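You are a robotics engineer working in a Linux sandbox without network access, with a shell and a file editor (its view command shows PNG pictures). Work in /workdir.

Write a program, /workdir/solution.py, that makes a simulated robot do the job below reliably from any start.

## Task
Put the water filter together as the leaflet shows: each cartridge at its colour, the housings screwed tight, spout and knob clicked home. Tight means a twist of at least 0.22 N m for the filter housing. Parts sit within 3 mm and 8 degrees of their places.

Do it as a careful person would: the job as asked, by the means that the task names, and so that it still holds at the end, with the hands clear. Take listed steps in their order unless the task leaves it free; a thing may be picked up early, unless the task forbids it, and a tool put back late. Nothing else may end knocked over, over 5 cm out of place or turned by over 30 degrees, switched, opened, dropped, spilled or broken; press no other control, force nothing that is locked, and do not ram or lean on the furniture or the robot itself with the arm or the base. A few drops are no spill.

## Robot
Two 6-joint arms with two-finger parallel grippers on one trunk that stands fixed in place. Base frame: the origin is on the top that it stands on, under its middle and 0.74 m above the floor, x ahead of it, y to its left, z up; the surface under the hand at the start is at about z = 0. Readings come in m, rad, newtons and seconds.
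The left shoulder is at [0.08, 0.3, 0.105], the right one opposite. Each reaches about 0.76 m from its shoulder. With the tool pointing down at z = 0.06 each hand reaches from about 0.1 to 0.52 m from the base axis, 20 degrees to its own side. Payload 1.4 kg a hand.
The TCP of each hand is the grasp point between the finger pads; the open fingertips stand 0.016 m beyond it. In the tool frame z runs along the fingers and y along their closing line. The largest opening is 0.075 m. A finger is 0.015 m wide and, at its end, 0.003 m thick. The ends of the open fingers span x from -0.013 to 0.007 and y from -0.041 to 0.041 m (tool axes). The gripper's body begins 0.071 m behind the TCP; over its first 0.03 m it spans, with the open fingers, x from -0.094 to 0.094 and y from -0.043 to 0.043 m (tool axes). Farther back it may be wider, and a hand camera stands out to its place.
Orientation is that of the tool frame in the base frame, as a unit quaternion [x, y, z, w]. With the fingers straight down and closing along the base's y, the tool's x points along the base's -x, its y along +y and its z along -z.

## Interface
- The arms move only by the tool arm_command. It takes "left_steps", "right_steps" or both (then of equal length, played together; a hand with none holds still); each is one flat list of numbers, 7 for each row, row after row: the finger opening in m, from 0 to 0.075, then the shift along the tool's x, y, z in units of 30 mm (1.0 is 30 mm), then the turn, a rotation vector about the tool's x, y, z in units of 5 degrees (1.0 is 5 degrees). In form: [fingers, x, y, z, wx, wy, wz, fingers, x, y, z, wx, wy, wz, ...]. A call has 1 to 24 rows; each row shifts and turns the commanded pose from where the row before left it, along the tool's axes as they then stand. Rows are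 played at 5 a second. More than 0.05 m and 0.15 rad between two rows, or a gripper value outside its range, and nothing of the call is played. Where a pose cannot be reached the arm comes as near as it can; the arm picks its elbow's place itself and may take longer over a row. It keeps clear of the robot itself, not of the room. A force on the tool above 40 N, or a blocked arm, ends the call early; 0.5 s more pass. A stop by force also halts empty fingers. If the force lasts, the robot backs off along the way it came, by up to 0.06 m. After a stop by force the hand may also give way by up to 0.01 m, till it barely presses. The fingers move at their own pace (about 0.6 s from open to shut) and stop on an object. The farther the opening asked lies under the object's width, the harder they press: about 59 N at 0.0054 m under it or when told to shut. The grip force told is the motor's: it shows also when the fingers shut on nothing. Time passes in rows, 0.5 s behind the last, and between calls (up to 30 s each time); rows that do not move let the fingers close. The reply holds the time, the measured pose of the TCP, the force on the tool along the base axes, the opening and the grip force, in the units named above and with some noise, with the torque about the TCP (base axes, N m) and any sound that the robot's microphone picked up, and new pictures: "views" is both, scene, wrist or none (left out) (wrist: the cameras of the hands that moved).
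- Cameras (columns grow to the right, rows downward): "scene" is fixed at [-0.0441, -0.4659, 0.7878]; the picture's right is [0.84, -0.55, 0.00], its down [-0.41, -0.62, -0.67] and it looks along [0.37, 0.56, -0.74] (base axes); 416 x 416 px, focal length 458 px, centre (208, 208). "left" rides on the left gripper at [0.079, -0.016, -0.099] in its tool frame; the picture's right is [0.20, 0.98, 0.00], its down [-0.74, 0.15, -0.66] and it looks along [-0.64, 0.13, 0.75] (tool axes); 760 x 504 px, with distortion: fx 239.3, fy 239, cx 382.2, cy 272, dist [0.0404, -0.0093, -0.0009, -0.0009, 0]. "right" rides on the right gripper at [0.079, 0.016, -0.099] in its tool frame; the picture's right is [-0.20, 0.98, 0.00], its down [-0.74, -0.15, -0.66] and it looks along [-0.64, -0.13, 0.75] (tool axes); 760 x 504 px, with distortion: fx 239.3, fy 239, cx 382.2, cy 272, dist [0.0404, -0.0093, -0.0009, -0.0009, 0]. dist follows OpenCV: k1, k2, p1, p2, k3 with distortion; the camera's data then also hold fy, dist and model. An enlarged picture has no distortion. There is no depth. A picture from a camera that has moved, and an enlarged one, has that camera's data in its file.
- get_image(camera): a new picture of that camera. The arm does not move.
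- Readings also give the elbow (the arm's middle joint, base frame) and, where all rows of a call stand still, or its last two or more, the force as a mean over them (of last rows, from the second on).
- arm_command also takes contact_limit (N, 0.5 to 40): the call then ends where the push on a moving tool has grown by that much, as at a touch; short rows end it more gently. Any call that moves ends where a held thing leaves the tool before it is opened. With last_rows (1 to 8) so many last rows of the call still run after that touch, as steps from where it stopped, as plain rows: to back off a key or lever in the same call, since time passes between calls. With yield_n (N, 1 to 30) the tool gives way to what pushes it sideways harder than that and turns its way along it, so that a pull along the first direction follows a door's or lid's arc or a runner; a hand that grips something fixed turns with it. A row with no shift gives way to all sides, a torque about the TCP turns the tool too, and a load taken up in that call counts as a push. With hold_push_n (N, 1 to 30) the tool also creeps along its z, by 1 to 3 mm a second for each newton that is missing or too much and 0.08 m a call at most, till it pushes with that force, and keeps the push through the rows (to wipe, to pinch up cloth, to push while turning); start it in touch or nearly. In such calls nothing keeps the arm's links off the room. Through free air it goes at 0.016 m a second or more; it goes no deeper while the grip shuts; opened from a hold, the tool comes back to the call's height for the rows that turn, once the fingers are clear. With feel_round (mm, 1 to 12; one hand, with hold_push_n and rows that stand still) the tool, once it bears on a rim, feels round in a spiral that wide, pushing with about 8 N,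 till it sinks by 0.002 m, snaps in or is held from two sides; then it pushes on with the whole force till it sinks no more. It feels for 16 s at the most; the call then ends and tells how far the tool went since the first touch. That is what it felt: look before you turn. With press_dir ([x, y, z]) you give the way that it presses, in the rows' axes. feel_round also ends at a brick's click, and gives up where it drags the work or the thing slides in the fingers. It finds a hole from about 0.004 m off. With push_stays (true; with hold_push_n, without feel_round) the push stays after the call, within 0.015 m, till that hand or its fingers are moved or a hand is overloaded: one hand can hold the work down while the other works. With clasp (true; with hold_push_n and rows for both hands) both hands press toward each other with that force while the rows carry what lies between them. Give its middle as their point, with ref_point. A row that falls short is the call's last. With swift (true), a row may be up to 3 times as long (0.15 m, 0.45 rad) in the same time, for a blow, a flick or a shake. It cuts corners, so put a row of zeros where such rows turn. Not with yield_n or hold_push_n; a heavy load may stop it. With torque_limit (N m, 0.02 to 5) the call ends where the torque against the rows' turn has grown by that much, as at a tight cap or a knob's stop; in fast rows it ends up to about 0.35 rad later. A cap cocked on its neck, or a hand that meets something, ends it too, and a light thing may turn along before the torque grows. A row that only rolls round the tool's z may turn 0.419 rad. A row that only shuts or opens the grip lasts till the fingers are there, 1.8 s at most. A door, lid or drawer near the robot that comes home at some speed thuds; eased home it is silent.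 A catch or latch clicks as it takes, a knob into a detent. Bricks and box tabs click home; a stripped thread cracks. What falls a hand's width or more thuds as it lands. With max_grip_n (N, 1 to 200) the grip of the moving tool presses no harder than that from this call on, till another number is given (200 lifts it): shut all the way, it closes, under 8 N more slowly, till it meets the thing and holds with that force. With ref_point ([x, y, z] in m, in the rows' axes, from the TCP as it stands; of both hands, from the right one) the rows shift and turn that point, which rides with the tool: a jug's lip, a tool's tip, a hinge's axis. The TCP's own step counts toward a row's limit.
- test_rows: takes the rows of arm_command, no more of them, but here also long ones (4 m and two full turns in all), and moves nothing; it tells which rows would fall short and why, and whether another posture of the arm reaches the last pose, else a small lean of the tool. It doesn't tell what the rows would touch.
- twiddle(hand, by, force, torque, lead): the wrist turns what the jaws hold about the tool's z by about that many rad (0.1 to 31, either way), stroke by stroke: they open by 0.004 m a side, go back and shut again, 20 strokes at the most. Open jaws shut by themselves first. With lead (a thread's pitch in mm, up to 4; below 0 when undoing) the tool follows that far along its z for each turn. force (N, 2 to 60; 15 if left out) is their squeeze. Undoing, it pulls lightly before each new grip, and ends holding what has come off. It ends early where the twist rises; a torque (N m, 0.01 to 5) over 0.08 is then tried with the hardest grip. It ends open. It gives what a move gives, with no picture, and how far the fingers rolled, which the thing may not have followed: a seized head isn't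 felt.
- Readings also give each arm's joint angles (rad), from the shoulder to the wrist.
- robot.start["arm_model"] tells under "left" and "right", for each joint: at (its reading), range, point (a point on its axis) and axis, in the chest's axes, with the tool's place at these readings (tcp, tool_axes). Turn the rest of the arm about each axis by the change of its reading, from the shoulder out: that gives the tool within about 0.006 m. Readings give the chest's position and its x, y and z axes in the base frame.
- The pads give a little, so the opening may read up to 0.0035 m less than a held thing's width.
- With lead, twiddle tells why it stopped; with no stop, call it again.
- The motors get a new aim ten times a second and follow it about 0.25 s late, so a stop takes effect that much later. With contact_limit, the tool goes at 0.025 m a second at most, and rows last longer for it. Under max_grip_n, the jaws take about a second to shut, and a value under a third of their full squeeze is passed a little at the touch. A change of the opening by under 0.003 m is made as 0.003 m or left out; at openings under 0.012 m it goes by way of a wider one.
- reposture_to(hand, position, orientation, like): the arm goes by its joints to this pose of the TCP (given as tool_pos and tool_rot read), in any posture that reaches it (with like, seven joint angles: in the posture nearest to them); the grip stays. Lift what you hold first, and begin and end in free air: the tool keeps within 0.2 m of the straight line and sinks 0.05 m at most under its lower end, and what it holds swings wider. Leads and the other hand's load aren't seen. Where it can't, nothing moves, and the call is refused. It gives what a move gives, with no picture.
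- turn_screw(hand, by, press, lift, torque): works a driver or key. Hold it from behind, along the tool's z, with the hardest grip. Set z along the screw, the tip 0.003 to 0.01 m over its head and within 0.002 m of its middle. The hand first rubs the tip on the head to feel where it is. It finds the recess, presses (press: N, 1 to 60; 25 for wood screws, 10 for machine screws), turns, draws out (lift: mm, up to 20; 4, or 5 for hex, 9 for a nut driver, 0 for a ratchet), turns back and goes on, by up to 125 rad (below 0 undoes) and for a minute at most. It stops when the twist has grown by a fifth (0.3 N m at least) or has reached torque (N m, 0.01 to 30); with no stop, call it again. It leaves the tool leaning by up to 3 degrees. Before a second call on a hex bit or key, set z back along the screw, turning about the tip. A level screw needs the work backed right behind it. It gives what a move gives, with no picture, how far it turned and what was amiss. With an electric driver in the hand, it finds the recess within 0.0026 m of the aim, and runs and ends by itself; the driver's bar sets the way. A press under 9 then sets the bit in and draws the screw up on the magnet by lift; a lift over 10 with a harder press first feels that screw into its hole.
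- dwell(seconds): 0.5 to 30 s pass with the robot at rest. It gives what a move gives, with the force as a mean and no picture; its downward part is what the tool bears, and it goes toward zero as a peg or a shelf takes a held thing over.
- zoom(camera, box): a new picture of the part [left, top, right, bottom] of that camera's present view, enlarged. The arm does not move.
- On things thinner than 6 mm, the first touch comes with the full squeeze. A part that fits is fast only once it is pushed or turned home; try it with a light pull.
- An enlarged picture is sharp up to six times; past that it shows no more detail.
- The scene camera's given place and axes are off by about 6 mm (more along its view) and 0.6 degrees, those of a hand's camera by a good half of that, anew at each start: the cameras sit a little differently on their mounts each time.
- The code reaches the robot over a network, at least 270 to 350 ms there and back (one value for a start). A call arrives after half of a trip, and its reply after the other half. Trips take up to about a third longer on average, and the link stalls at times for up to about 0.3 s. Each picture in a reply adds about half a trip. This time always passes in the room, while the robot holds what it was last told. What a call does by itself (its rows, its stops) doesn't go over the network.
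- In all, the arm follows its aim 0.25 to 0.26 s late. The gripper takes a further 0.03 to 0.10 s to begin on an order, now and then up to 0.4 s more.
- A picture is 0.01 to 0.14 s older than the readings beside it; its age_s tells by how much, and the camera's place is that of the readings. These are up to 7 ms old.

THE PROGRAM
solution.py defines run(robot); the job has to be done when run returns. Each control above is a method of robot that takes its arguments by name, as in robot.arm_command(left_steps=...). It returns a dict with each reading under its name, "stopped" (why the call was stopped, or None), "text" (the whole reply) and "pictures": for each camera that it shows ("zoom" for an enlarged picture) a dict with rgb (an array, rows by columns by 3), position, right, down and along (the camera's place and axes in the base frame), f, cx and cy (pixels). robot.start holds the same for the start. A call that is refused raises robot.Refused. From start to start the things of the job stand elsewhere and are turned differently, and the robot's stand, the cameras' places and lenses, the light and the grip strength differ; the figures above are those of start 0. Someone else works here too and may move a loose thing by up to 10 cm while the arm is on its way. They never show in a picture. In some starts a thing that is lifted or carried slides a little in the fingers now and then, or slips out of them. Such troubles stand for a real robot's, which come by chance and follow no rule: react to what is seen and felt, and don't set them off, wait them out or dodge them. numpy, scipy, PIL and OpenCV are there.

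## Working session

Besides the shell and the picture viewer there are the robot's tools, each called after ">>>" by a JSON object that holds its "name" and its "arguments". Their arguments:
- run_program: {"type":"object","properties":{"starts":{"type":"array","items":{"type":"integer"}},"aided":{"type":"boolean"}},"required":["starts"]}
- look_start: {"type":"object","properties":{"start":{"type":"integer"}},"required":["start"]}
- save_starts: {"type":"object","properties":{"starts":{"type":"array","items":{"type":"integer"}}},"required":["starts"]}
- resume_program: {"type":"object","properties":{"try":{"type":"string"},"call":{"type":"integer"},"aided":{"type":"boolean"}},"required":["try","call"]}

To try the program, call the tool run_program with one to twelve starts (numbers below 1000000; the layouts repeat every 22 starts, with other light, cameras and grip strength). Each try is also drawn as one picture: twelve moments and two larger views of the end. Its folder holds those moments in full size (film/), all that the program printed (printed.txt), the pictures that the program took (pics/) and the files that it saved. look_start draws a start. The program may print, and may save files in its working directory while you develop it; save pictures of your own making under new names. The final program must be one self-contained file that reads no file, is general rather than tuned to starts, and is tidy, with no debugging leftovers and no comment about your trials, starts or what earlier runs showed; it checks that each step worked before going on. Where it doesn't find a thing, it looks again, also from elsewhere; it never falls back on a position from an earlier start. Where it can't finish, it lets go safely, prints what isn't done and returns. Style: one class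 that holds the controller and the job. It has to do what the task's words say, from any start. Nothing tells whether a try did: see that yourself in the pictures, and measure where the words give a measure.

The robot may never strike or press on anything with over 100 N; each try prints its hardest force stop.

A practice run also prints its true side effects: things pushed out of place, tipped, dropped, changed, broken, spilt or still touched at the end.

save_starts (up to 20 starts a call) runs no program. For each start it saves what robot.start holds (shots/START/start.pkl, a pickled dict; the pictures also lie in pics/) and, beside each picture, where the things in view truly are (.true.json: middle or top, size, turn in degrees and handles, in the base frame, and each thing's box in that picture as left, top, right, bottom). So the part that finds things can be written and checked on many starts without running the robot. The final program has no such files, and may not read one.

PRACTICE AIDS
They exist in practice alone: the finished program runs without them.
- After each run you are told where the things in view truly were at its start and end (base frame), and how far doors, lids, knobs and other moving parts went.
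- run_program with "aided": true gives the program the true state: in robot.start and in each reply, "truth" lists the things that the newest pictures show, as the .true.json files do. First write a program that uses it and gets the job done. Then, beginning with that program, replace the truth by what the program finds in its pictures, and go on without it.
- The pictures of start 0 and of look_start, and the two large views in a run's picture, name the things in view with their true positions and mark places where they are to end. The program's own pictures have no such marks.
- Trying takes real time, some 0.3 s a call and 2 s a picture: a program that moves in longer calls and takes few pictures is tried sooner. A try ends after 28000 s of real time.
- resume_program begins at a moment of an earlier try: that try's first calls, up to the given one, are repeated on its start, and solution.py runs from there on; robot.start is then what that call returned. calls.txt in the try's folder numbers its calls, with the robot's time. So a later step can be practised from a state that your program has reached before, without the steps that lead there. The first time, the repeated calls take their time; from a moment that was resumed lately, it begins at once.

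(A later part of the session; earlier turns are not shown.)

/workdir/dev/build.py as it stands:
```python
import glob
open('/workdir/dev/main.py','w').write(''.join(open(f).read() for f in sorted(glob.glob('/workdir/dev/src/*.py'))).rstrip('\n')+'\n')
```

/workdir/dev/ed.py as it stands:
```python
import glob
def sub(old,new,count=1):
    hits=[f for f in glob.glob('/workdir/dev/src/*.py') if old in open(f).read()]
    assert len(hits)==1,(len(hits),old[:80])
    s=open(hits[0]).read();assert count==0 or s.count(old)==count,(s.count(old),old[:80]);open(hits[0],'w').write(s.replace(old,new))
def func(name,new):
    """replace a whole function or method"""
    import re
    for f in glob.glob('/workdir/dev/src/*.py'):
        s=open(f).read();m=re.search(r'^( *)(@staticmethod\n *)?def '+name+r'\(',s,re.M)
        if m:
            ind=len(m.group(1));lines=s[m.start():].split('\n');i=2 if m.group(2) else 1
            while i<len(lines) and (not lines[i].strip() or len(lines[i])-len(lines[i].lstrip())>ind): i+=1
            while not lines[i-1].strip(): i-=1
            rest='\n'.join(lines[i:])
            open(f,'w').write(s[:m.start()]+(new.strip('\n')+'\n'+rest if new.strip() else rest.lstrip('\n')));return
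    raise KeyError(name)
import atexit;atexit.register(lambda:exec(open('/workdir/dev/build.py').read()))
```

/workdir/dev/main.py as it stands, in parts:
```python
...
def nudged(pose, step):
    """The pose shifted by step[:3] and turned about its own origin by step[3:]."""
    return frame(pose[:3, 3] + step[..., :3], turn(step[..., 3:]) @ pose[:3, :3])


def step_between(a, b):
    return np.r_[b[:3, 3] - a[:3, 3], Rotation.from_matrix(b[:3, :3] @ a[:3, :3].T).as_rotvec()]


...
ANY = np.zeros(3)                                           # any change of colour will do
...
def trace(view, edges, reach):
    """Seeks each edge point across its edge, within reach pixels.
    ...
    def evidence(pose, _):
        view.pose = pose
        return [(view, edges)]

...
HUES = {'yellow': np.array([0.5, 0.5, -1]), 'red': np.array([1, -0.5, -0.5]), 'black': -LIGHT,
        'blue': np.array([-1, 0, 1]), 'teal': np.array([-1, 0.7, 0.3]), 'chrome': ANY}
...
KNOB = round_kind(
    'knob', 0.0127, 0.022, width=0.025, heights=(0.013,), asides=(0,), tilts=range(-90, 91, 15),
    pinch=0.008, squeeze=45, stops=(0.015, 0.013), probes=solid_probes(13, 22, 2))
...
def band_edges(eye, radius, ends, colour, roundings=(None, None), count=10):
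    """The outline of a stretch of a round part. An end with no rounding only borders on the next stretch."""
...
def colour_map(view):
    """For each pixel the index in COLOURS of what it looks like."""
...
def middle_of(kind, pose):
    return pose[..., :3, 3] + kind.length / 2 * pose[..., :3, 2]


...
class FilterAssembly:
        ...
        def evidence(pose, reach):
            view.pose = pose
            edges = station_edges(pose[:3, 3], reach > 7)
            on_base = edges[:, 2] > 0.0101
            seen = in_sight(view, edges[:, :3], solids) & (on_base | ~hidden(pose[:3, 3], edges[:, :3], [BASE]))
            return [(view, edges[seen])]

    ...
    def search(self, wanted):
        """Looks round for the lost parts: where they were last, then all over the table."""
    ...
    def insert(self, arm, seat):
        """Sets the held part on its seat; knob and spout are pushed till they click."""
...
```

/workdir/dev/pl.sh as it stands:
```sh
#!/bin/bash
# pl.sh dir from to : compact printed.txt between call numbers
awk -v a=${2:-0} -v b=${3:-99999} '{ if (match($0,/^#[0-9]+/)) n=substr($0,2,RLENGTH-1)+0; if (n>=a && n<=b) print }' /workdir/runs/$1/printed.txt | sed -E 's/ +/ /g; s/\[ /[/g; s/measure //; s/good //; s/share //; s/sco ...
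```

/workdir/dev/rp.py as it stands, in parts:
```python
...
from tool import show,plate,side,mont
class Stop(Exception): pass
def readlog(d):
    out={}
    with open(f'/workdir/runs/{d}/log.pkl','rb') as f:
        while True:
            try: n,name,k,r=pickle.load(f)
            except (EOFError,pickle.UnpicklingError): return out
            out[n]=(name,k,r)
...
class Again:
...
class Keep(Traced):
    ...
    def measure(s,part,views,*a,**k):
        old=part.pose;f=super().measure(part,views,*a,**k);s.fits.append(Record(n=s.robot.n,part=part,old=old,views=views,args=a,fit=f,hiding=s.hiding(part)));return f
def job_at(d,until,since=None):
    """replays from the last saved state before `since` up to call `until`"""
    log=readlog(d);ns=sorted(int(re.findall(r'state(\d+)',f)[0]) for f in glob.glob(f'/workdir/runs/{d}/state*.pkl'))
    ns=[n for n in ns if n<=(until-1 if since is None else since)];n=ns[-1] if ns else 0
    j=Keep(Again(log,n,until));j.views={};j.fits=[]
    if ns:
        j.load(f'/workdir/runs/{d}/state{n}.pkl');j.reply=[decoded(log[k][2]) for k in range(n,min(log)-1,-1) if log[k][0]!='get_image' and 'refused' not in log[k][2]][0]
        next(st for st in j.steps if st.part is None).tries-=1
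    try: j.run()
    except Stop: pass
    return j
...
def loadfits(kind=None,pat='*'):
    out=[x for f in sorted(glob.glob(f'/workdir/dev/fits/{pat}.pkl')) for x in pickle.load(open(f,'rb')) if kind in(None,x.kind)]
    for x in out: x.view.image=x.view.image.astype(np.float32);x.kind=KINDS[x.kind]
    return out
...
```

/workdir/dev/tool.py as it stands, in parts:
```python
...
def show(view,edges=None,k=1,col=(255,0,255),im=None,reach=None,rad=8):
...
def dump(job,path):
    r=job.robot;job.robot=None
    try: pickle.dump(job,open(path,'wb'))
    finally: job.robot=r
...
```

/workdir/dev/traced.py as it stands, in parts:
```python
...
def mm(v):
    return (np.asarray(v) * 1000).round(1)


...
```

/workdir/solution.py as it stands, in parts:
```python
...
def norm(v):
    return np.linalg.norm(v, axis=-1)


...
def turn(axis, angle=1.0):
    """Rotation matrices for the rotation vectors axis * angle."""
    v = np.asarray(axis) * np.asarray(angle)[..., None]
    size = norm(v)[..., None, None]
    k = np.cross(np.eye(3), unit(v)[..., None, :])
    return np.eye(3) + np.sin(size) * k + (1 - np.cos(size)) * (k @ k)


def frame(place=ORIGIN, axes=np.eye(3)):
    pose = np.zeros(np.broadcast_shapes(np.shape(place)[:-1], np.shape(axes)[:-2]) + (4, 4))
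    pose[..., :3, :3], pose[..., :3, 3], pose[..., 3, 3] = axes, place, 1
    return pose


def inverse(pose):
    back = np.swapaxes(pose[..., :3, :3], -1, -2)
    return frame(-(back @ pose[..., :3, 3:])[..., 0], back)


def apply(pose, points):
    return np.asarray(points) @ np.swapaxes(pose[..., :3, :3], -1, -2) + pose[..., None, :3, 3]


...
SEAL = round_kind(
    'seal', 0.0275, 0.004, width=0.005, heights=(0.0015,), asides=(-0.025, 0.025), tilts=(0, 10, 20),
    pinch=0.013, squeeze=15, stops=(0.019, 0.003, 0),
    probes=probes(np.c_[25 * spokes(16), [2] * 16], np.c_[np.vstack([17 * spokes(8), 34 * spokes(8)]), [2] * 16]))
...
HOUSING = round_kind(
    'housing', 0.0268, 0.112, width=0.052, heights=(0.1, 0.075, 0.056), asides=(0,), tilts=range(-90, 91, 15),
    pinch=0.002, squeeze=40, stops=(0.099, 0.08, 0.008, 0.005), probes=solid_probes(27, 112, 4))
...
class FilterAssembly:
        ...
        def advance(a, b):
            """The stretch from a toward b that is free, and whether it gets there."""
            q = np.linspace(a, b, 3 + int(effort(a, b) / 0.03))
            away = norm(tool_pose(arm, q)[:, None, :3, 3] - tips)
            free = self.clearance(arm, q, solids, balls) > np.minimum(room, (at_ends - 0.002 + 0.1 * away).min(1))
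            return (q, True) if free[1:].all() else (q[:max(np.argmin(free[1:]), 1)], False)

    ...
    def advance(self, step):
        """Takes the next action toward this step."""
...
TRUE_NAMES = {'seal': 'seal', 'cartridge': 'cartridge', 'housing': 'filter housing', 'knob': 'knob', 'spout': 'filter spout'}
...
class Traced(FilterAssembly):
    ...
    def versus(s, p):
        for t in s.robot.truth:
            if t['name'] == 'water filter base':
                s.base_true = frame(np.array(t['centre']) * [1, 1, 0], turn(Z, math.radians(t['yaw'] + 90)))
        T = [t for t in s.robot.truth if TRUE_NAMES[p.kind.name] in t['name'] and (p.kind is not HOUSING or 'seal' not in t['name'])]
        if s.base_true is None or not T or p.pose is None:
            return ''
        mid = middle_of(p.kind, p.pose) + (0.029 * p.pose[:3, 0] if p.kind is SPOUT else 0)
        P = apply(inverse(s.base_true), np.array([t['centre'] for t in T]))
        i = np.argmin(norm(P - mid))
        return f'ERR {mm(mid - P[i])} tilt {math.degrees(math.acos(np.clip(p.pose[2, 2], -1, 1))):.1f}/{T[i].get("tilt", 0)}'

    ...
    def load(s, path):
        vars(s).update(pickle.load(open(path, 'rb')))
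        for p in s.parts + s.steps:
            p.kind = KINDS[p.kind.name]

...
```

View /workdir/pics/m.png

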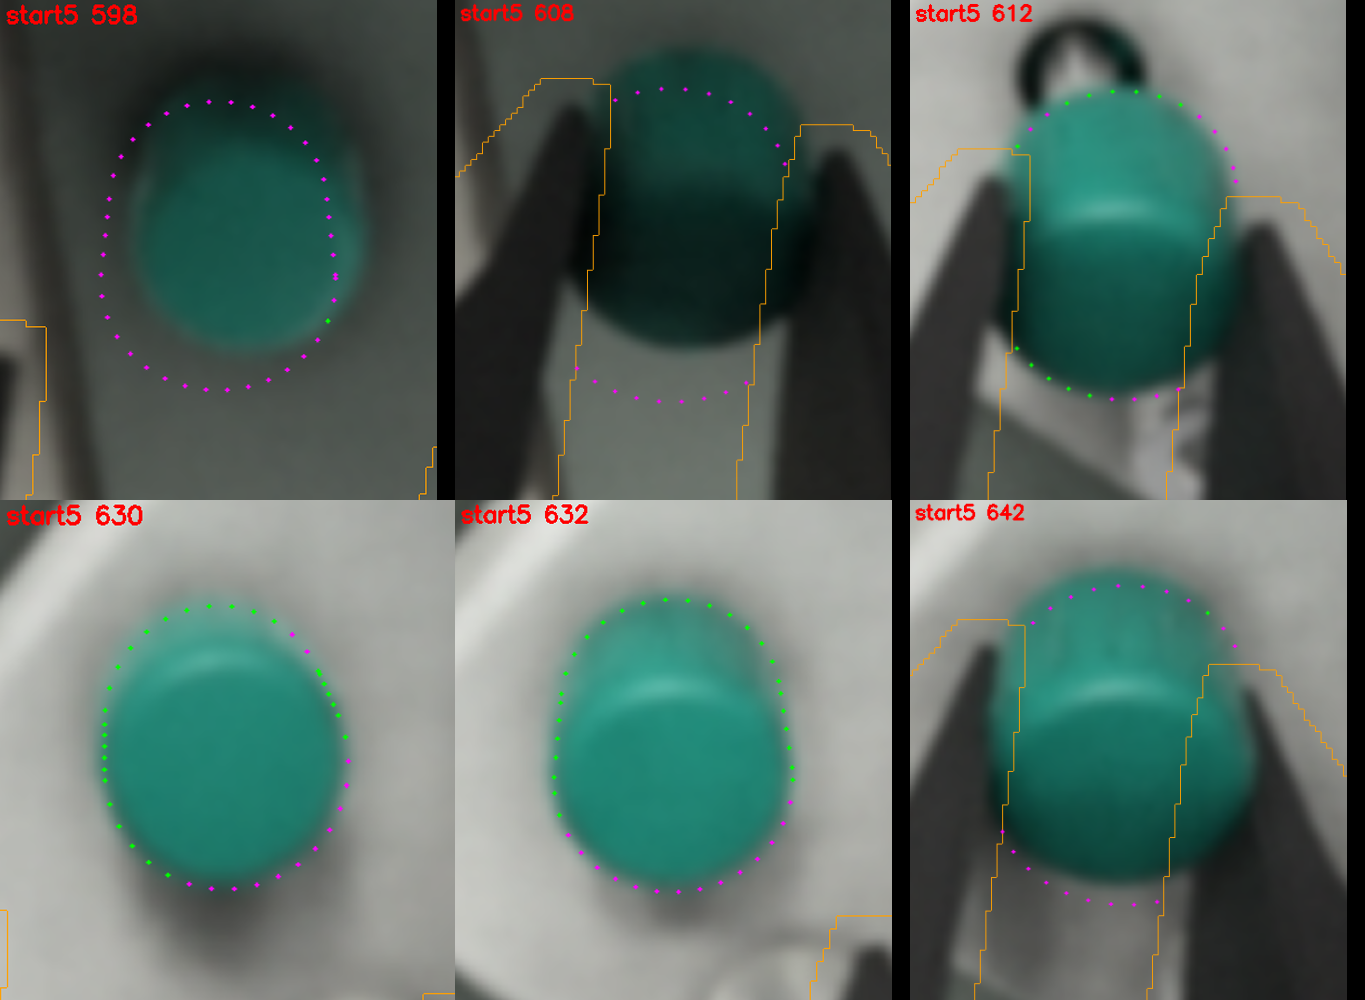

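```bash
cd /workdir/dev; cat > e.py <<'EOF'
from ed import *
func('fit_pose','''
def fit_pose(pose, prior, doubt, evidence, reaches, sign=1):
    """Lays edges on pictures by moving a thing (sign 1) or the camera (sign -1).

    evidence(pose, reach) lists views with the edges that they should show. The prior pose and its
    covariance hold what the pictures leave open. Blur may make a thing look a little larger or smaller,
    so that is fitted as a seventh unknown.
    """
    prior_weight = np.diag([0.0] * 6 + [2.0 if sign > 0 else 1e9])
    prior_weight[:6, :6] = np.linalg.inv(doubt)
    for reach in reaches:
        offs, slopes, expected = [np.zeros(0)], [np.zeros((0, 6))], 0
        for view, edges in evidence(pose, reach):
            if len(edges):
                off, slope, found = trace(view, edges, reach)
                offs.append(off[found])
                slopes.append(sign * np.hstack([slope, np.cross(edges[:, :3] - pose[:3, 3], slope)])[found])
                expected += len(edges)
        off, slope = np.concatenate(offs), np.insert(np.vstack(slopes), 6, 1, 1)
        step, home = np.zeros(7), np.r_[step_between(pose, prior), 0]
        for scale in (reach, reach / 2, reach / 4, reach / 4):
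            trust = 1 / (1 + ((off - slope @ step) / scale) ** 2) / max(0.8, reach / 3) ** 2
            weight = slope.T @ (trust[:, None] * slope)
            step = np.linalg.solve(weight + prior_weight, slope.T @ (trust * off) + prior_weight @ home)
        pose = nudged(pose, step[:6])
    left = off - slope @ step
    good = int(np.sum(abs(left) < reaches[-1] / 2))
    return Record(pose=pose, weight=weight[:6, :6], pull=slope.T[:6] @ (trust * left), good=good,
                  share=good / max(expected, 1), grown=step[6])
''')
EOF
python e.py; grep -n "\.doubt" src/*.py | grep -v "arm.doubt"; cat > h7.py <<'EOF'
from rp import *
F=loadfits('knob','knob')
class J(FilterAssembly):
    def __init__(s): s.random=np.random.default_rng(0);s.parts=[]
    def hiding(s,p): return s.h
j=J()
for name,(rad,ends,col,rnd) in dict(old=(.0127,(0,.022),HUES['teal'],(.0005,.003)),any=(.0127,(0,.022),ANY,(.0005,.003)),any2=(.0125,(0,.022),ANY,(.0005,.004)),red=(.0125,(0,.022),np.array([-1,0.3,0]),(.0005,.004))).items():
    traced.part_edges=lambda part,eye:band_edges(eye,rad,ends,col,rnd,5)
    print(name)
    for x in F:
        j.h=x.hiding;x.view.colours=colour_map(x.view)
        p=Record(kind=x.kind,colour=x.colour,pose=x.old)
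        f=j.measure(p,[x.view],*x.args)
        print('  ',x.n,'H' if x.held else ' ',f'{f.good} {f.share:.2f} grown {f.grown:.2f} prior',mm(middle_of(KNOB,x.old)-x.true),'fit',mm(middle_of(KNOB,f.pose)-x.true),f'{np.degrees(np.arccos(min(1,f.pose[2,2]))):.1f}/{x.t["tilt"]}')
EOF
python h7.py | sed -E 's/ +/ /g; s/\[ /[/g'
```

```text
old
 598 32 0.76 grown -0.83 prior [-0.7 0.5 -0. ] fit [-3.7 -4. -0.7] 0.2/0
 608 H 10 0.53 grown -0.23 prior [-3.8 -5.5 -1.8] fit [-2.5 -3.7 -1.6] 1.0/0
 612 H 21 0.95 grown -1.54 prior [-2.5 1.5 9.7] fit [-3.6 2.7 5.3] 1.1/2
 614 H 22 1.00 grown 0.01 prior [-1.4 1.4 1.6] fit [-1.4 1. 1.8] 0.7/10
 630 41 0.98 grown -0.25 prior [0. 0. 0.] fit [-0.3 -0.1 -2. ] 0.1/0
 632 42 1.00 grown -0.09 prior [0.1 -0.4 -3.7] fit [0.6 -1. -3.6] 0.1/0
 642 H 21 0.95 grown 0.13 prior [0.2 -1.7 -5.8] fit [0.2 -1.7 -5.4] 0.7/2
 644 H 22 0.96 grown -0.05 prior [-0.2 -0.5 -2.8] fit [-0. -0.8 -2.6] 0.9/3
 651 H 21 0.95 grown 0.01 prior [-0.7 -1. -3.3] fit [-0.8 -1.2 -3.4] 0.8/2
 672 40 0.95 grown -0.38 prior [0. 0. 0.] fit [-0.3 -0.3 -1.2] 0.1/0
 674 42 1.00 grown -0.24 prior [0.2 -0.8 -2.8] fit [0.2 -0.8 -2.8] 0.2/0
 683 H 19 0.95 grown -0.04 prior [-0.3 -0.7 -5. ] fit [0.1 -1.6 -4.5] 0.7/2
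any
 598 31 0.74 grown -0.59 prior [-0.7 0.5 -0. ] fit [-3.9 -4.2 -0.6] 0.2/0
 608 H 20 1.00 grown -0.94 prior [-3.8 -5.5 -1.8] fit [-2.6 -3.6 -3. ] 1.0/0
 612 H 22 1.00 grown -1.21 prior [-2.5 1.5 9.7] fit [-3.6 2.8 5.8] 0.7/2
 614 H 21 0.95 grown 0.38 prior [-1.4 1.4 1.6] fit [-1.3 1. 2.3] 0.4/10
 630 37 0.88 grown 0.07 prior [0. 0. 0.] fit [-0.3 -0.1 -1.1] 0.3/0
 632 41 0.98 grown 0.48 prior [0.1 -0.4 -3.7] fit [0.6 -0.9 -3.4] 0.3/0
 642 H 22 1.00 grown 0.60 prior [0.2 -1.7 -5.8] fit [0.1 -1.5 -4.7] 1.1/2
 644 H 22 1.00 grown 0.40 prior [-0.2 -0.5 -2.8] fit [-0.2 -0.6 -2. ] 1.1/3
 651 H 22 0.96 grown 0.44 prior [-0.7 -1. -3.3] fit [-0.9 -1. -2.8] 0.9/2
 672 42 1.00 grown 0.20 prior [0. 0. 0.] fit [-0.3 -0.2 -0.9] 0.2/0
 674 42 1.00 grown 0.32 prior [0.2 -0.8 -2.8] fit [0.3 -0.7 -2.7] 0.2/0
 683 H 21 1.00 grown 0.43 prior [-0.3 -0.7 -5. ] fit [-0.1 -1.4 -3.8] 0.9/2
any2
 598 31 0.74 grown -0.25 prior [-0.7 0.5 -0. ] fit [-3.9 -4. -0.4] 0.1/0
 608 H 20 1.00 grown -0.51 prior [-3.8 -5.5 -1.8] fit [-2.6 -3.9 -2.3] 0.7/0
 612 H 22 1.00 grown -0.81 prior [-2.5 1.5 9.7] fit [-3.8 2.9 6.4] 0.4/2
 614 H 20 0.95 grown 0.80 prior [-1.4 1.4 1.6] fit [-1.5 1. 2.9] 0.1/10
 630 37 0.88 grown 0.39 prior [0. 0. 0.] fit [-0.3 -0. -0.5] 0.2/0
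 632 41 0.98 grown 0.85 prior [0.1 -0.4 -3.7] fit [0.7 -1. -3.1] 0.2/0
 642 H 21 1.00 grown 1.06 prior [0.2 -1.7 -5.8] fit [-0. -1.4 -4.1] 1.3/2
 644 H 20 0.95 grown 0.85 prior [-0.2 -0.5 -2.8] fit [-0.4 -0.5 -1.3] 1.4/3
 651 H 20 0.95 grown 0.87 prior [-0.7 -1. -3.3] fit [-1.1 -0.9 -2.1] 1.2/2
 672 42 1.00 grown 0.58 prior [0. 0. 0.] fit [-0.4 -0.1 -0.3] 0.1/0
 674 41 0.98 grown 0.72 prior [0.2 -0.8 -2.8] fit [0.3 -0.8 -2.4] 0.2/0
 683 H 21 1.00 grown 0.88 prior [-0.3 -0.7 -5. ] fit [-0.2 -1.3 -3.2] 1.2/2
red
 598 22 0.52 grown -0.78 prior [-0.7 0.5 -0. ] fit [-3.7 -4. -0.6] 0.1/0
 608 H 20 1.00 grown -0.53 prior [-3.8 -5.5 -1.8] fit [-2.6 -3.8 -2.4] 0.8/0
 612 H 20 0.91 grown -0.94 prior [-2.5 1.5 9.7] fit [-3.7 2.9 6.3] 0.4/2
 614 H 16 0.76 grown 0.68 prior [-1.4 1.4 1.6] fit [-1.4 0.9 2.7] 0.2/10
 630 37 0.88 grown 0.29 prior [0. 0. 0.] fit [-0.3 -0.1 -0.5] 0.1/0
 632 41 0.98 grown 0.66 prior [0.1 -0.4 -3.7] fit [0.7 -1. -3.2] 0.1/0
 642 H 21 1.00 grown 0.92 prior [0.2 -1.7 -5.8] fit [0. -1.4 -4.3] 1.1/2
 644 H 20 0.95 grown 0.69 prior [-0.2 -0.5 -2.8] fit [-0.3 -0.6 -1.6] 1.3/3
 651 H 20 0.95 grown 0.73 prior [-0.7 -1. -3.3] fit [-1.1 -1. -2.3] 1.2/2
 672 42 1.00 grown 0.37 prior [0. 0. 0.] fit [-0.4 -0.2 -0.4] 0.1/0
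 674 42 1.00 grown 0.56 prior [0.2 -0.8 -2.8] fit [0.3 -0.8 -2.4] 0.2/0
 683 H 19 0.90 grown 0.72 prior [-0.3 -0.7 -5. ] fit [-0.2 -1.4 -3.4] 1.0/2
```

```bash
cd /workdir/dev; ./pl.sh 031_start5 596 620 | grep -v look; for d in 031_start0 031_start2 031_start5 031_start9; do echo $d; ./pl.sh $d 44 630 | python -c "
import sys,re
last=''
for l in sys.stdin:
    if l.startswith('#'): last=l.strip()[:30]
    m=re.search(r'n1 .*moved \[([^\]]*)\]',l)
    if m and max(abs(float(x)) for x in m.group(1).split())>2.4: print(last,l.strip())
"; done
```

```text
 blue housing n1 72 0.90 0.26/0.94 [-0.4 -43.8 49. ] ax [-0. -0. 1000.] moved [-0.4 0.1 -0.5] ERR [-0.4 0.1 -1. ] tilt 0.0/0
#596 1331s === step 8 blue housing try 3
#596 1331s === step 9 teal knob try 1
#596 1331s take teal knob [214.3 -126.5 10. ] ax [0. 0. 1000.] left tilt 0 at [0.3 1. 21. ]
 teal knob n1 23 0.55 0.91/0.91 [211.2 -130.9 8. ] ax [1. -3. 1000.] moved [-3. -4.4 -2. ] ERR [-3.8 -3.9 -2. ] tilt 0.2/0
#606 1352s shut 24.3 40.8
 teal knob n1 10 0.53 0.60/0.64 [209.6 -128.4 35.5] ax [-7. -17. 1000.] moved [1.4 1.9 0.2] ERR [-2.4 -3.6 -1.6] tilt 1.1/0
 teal knob n1 10 0.56 0.50/0.59 [209.8 -126.1 32.1] ax [-16. -66. 998.] moved [1.4 3.6 -3.1] ERR [-2.4 -1.8 -4.9] tilt 3.9/0
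 teal knob n1 13 0.62 0.62/0.62 [-24.9 -111.8 74.7] ax [4. 11. 1000.] moved [-1.3 0.9 -2. ] ERR [-3.8 2.3 7.7] tilt 0.7/2
 teal knob n1 22 1.00 0.73/0.73 [-21.7 -114.8 67.9] ax [-89. 143. 986.] moved [0.9 -0.7 -8.9] ERR [-1.6 0.7 0.7] tilt 9.7/2
#613 1373s lower 15.0 [-25.4 -114.3 63.9] ax [-7. 4. 1000.]
 teal knob n1 22 1.00 0.73/0.73 [-25.4 -116.1 64.8] ax [-4. 10. 1000.] moved [-0.1 -0.3 0.2] ERR [-1.4 1. 1.8] tilt 0.6/10
#616 1377s lower 13.0 [-25.3 -113.7 62.8] ax [-2. -1. 1000.]
#618 1380s press 2.5 [-26.7 -113.8 54.1] ax [2. 0. 1000.] [0.4, 0.1, 2.7] 
#619 1381s press 7 [-26.7 -114.5 53.3] ax [1. 3. 1000.] [-1.9, 2.6, 7.5] 
#620 1383s press 12 [-26.6 -115.1 52.7] ax [5. 3. 1000.] [-0.6, 1.6, 12.9] 
031_start0
#251 533s look left fit 112 0. blue housing n1 50 0.81 0.93/0.93 [-2.8 120.5 166.3] ax [36. -20. 999.] moved [2.3 -1.3 -2.8] ERR [4.2 -1.6 -4.8] tilt 2.4/1
#362 777s look right fit 44 0. blue housing n1 51 0.82 0.55/0.68 [-4. 31.9 162.4] ax [25. 56. 998.] moved [-1.7 -2.5 -5.2] ERR [0.4 -0. -0.7] tilt 3.5/4
#470 1019s look right fit 17 0 blue housing n1 73 0.88 0.68/1.00 [-4.4 -411.8 33.2] ax [-202. 979. 15.] moved [-3.4 -2. -0.7] ERR [-2.7 1. -3. ] tilt 89.1/89
#519 1133s look right fit 39 0 blue housing n1 73 0.84 0.68/1.00 [66.5 -236.5 34.5] ax [-14. -1000. -9.] moved [5.7 1.5 -2.8] ERR [-0.3 1.5 -3. ] tilt 90.5/90
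031_start2
#368 794s look right fit 43 0. blue housing n1 58 0.70 0.68/1.00 [-83. -376.3 38.4] ax [796. 605. -10.] moved [0.1 3. -0.5] ERR [-1.4 1.5 0.8] tilt 90.6/90
#373 807s look right fit 178 0 blue housing n1 36 0.97 0.87/1.00 [-82.6 -380.2 38.8] ax [785. 620. -9.] moved [-0.3 -3. 0.6] ERR [-1.7 -1.5 1.3] tilt 90.5/90
#379 821s look right fit 42 0. blue housing n1 61 0.73 0.68/1.00 [-81.9 -375.6 34.6] ax [793. 609. 8.] moved [1.7 4.6 -4.5] ERR [-0.5 2.5 -2. ] tilt 89.5/90
#390 852s look right fit 45 0. blue housing n1 60 0.73 0.68/1.00 [-82.7 -376.5 38.5] ax [795. 606. -5.] moved [0.4 2.5 1.2] ERR [-1.1 0.4 1.2] tilt 90.3/90
#395 865s look right fit 189 0 blue housing n1 41 0.89 0.73/0.87 [-82.9 -380.4 38.8] ax [789. 615. -2.] moved [-0.6 -3.4 0.5] ERR [-1.8 -3. 1.7] tilt 90.1/90
#399 872s look right fit 78 0. blue housing n1 53 0.93 0.80/0.80 [-81.3 -376. 35.2] ax [797. 604. 12.] moved [2.7 4.3 -2.9] ERR [0.3 0.9 -1.2] tilt 89.3/90
#412 905s look right fit 35 0. blue housing n1 58 0.70 0.68/1.00 [-82.7 -375.2 38. ] ax [795. 607. -4.] moved [-0.4 3.2 0.8] ERR [-1.2 2.8 0.8] tilt 90.2/90
#417 917s look right fit 198 0 blue housing n1 45 0.98 0.92/0.95 [-83.1 -380. 38.9] ax [790. 613. -6.] moved [-0.7 -4.4 0.8] ERR [-1.9 -1.6 1.6] tilt 90.4/90
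#469 1010s look right fit 88 0 blue housing n1 34 0.57 0.17/0.49 [2.1 37.9 59.7] ax [30. 18. 999.] moved [3.8 0.9 0.6] ERR [-1.2 -3.1 -1.4] tilt 2.0/3
#558 1221s look right fit 14 0 blue housing n1 42 0.67 0.81/0.93 [155.1 -403.9 17.7] ax [106. -9. 994.] moved [6.7 -0. -6. ] ERR [7.1 0.6 -6.6] tilt 6.1/1
#563 1241s look right fit 127  blue housing n1 43 0.68 0.73/0.73 [-0.9 -46.8 160. ] ax [60. 76. 995.] moved [4.2 5. -4.8] ERR [4.4 5.5 -6.3] tilt 5.6/1
#584 1279s look right fit 115  blue housing n1 41 0.65 0.73/0.73 [1.8 -43. 162.3] ax [54. 78. 996.] moved [5.1 6.5 -6. ] ERR [4.8 5.4 -6.9] tilt 5.5/1
031_start5
#484 1076s look right fit 178  blue housing n1 43 0.86 0.37/0.72 [-22.9 -334.7 64.2] ax [-867. 496. 48.] moved [-0.7 -0.2 3.1] ERR [0.5 -0.9 1.9] tilt 87.2/90
#598 1338s look left fit 49 0. teal knob n1 23 0.55 0.91/0.91 [211.2 -130.9 8. ] ax [1. -3. 1000.] moved [-3. -4.4 -2. ] ERR [-3.8 -3.9 -2. ] tilt 0.2/0
#608 1355s look left fit 48 0. teal knob n1 10 0.56 0.50/0.59 [209.8 -126.1 32.1] ax [-16. -66. 998.] moved [1.4 3.6 -3.1] ERR [-2.4 -1.8 -4.9] tilt 3.9/0
#612 1370s look left fit 73 0. teal knob n1 22 1.00 0.73/0.73 [-21.7 -114.8 67.9] ax [-89. 143. 986.] moved [0.9 -0.7 -8.9] ERR [-1.6 0.7 0.7] tilt 9.7/2
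#630 1398s look left fit 97 0. teal knob n1 41 0.98 1.00/1.00 [-25.9 -114.4 45.3] ax [-2. 0. 1000.] moved [0.1 -0.4 -3.7] ERR [0.1 -0.4 -3.7] tilt 0.1/0
031_start9
#210 448s look left fit 12 1.0 red cartridge n1 11 0.46 -0.40/0.40 UNSOUND [7.4 457.3 42.4] ax [15. -1000. 15.] moved [-0. 2.6 0. ] ERR [0. 0.4 0.1] tilt 89.2/90
#213 465s look left fit 117 1. red cartridge n1 12 0.48 -0.43/0.43 UNSOUND [58.9 284.5 31.3] ax [18. -25. 1000.] moved [-0.5 0.6 -4.9] ERR [0.7 1.4 -3.7] tilt 1.7/178
#215 474s look left fit 104 0. red cartridge n1 14 0.56 -0.41/0.41 UNSOUND [-10.6 392. 27.6] ax [-8. -4. 1000.] moved [-0.7 0.5 -3.3] ERR [0.1 0.8 -1.4] tilt 0.5/179
#231 548s look left fit 111 0. red cartridge n1 15 0.60 -0.34/0.34 UNSOUND [-11.5 389.2 28.1] ax [-5. 3. 1000.] moved [-0.8 0.6 -2.5] ERR [0.3 0.4 -0.9] tilt 0.3/180
#233 558s look left fit 123 0. red cartridge n1 14 0.56 -0.44/0.44 UNSOUND [57. 284.6 37.4] ax [4. -2. 1000.] moved [-0.5 0.7 -2.9] ERR [0.2 1.5 -1.6] tilt 0.3/179
```

```bash
cd /workdir/dev; cat > old.py <<'EOF'
"""old.py dir: replays a try with its own program and writes fits.pkl beside it"""
import sys,glob,re,io,contextlib,importlib.util,pickle,os
d=sys.argv[1]
spec=importlib.util.spec_from_file_location('traced',f'/workdir/runs/{d}/solution.py');M=importlib.util.module_from_spec(spec);sys.modules['traced']=M;spec.loader.exec_module(M)
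src=open('/workdir/dev/rp.py').read();globals().update({k:v for k,v in vars(M).items() if not k.startswith('__')})
exec(src[src.index('class Stop'):src.index('def job_at')])
log=readlog(d);ns=sorted(int(re.findall(r'state(\d+)',f)[0]) for f in glob.glob(f'/workdir/runs/{d}/state*.pkl'))+[max(log)]
out=open(f'/workdir/dev/fits/{d}.meta','wb');b0=None
for a,b in zip(ns,ns[1:]):
    if a>int(sys.argv[2]): break
    j=Keep(Again(log,a,b));j.views={};j.fits=[];j.load(f'/workdir/runs/{d}/state{a}.pkl');j.reply=[log[k][2] for k in range(a,-1,-1) if log[k][0]!='get_image'][0]
    st=next(st for st in j.steps if st.part is None)
    if st.kind is SEAL: continue
    with contextlib.redirect_stdout(io.StringIO()):
        try: j.advance(st)
        except (Stop,RuntimeError): pass
    seen=set()
    for f in j.fits:
        if len(f.views)==1 and hasattr(f.views[0],'tool') and f.n not in seen:
            seen.add(f.n);v=f.views[0];T=log[f.n][2].get('truth',[]);B=[t for t in T if t['name']=='water filter base']
            if B: b0=frame(np.array(B[0]['centre'])*[1,1,0],turn(Z,math.radians(B[0]['yaw']+90)))
            k=f.part.kind;T=[t for t in T if TRUE_NAMES[k.name] in t['name'] and (k is not HOUSING or 'seal' not in t['name'])]
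            if not T or b0 is None: continue
            P=apply(inverse(b0),np.array([t['centre'] for t in T]));i=np.argmin(norm(P-middle_of(k,f.fit.pose)))
            w=Record(**{x:y for x,y in vars(v).items() if x not in('arm','image','colours','free','fit')},free=cv2.imencode('.png',v.free)[1],png=list(log[f.n][2]['pictures'].values())[0]['rgb'])
            pickle.dump(Record(d=d,n=f.n,kind=k.name,colour=f.part.colour,view=w,old=f.old,pose=f.fit.pose,args=f.args,true=P[i],t=T[i],held=f.args[0] is v.tool,hiding=f.hiding),out)
print(d,'done')
EOF
export OMP_NUM_THREADS=1 OPENBLAS_NUM_THREADS=1; (timeout 280 python old.py 031_start0 500; timeout 200 python old.py 031_start9 215) & (timeout 280 python old.py 031_start2 900; timeout 200 python old.py 031_start5 600); wait; ls -la fits
```

```text
031_start0 done
031_start9 done
031_start2 done
031_start5 done
total 684152
drwxr-xr-x 2 agent agent      4096 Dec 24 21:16 .
drwxr-xr-x 6 agent agent      4096 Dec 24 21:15 ..
-rw-r--r-- 1 agent agent 125975451 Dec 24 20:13 030_start0.pkl
-rw-r--r-- 1 agent agent 147480342 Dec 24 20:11 030_start5.pkl
-rw-r--r-- 1 agent agent  19914830 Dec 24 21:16 031_start0.meta
-rw-r--r-- 1 agent agent 264226097 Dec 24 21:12 031_start0.pkl
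-rw-r--r-- 1 agent agent  47946464 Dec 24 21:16 031_start2.meta
-rw-r--r-- 1 agent agent  21738465 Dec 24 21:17 031_start5.meta
-rw-r--r-- 1 agent agent   8806593 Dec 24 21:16 031_start9.meta
-rw-r--r-- 1 agent agent  64449263 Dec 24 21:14 knob.pkl
```

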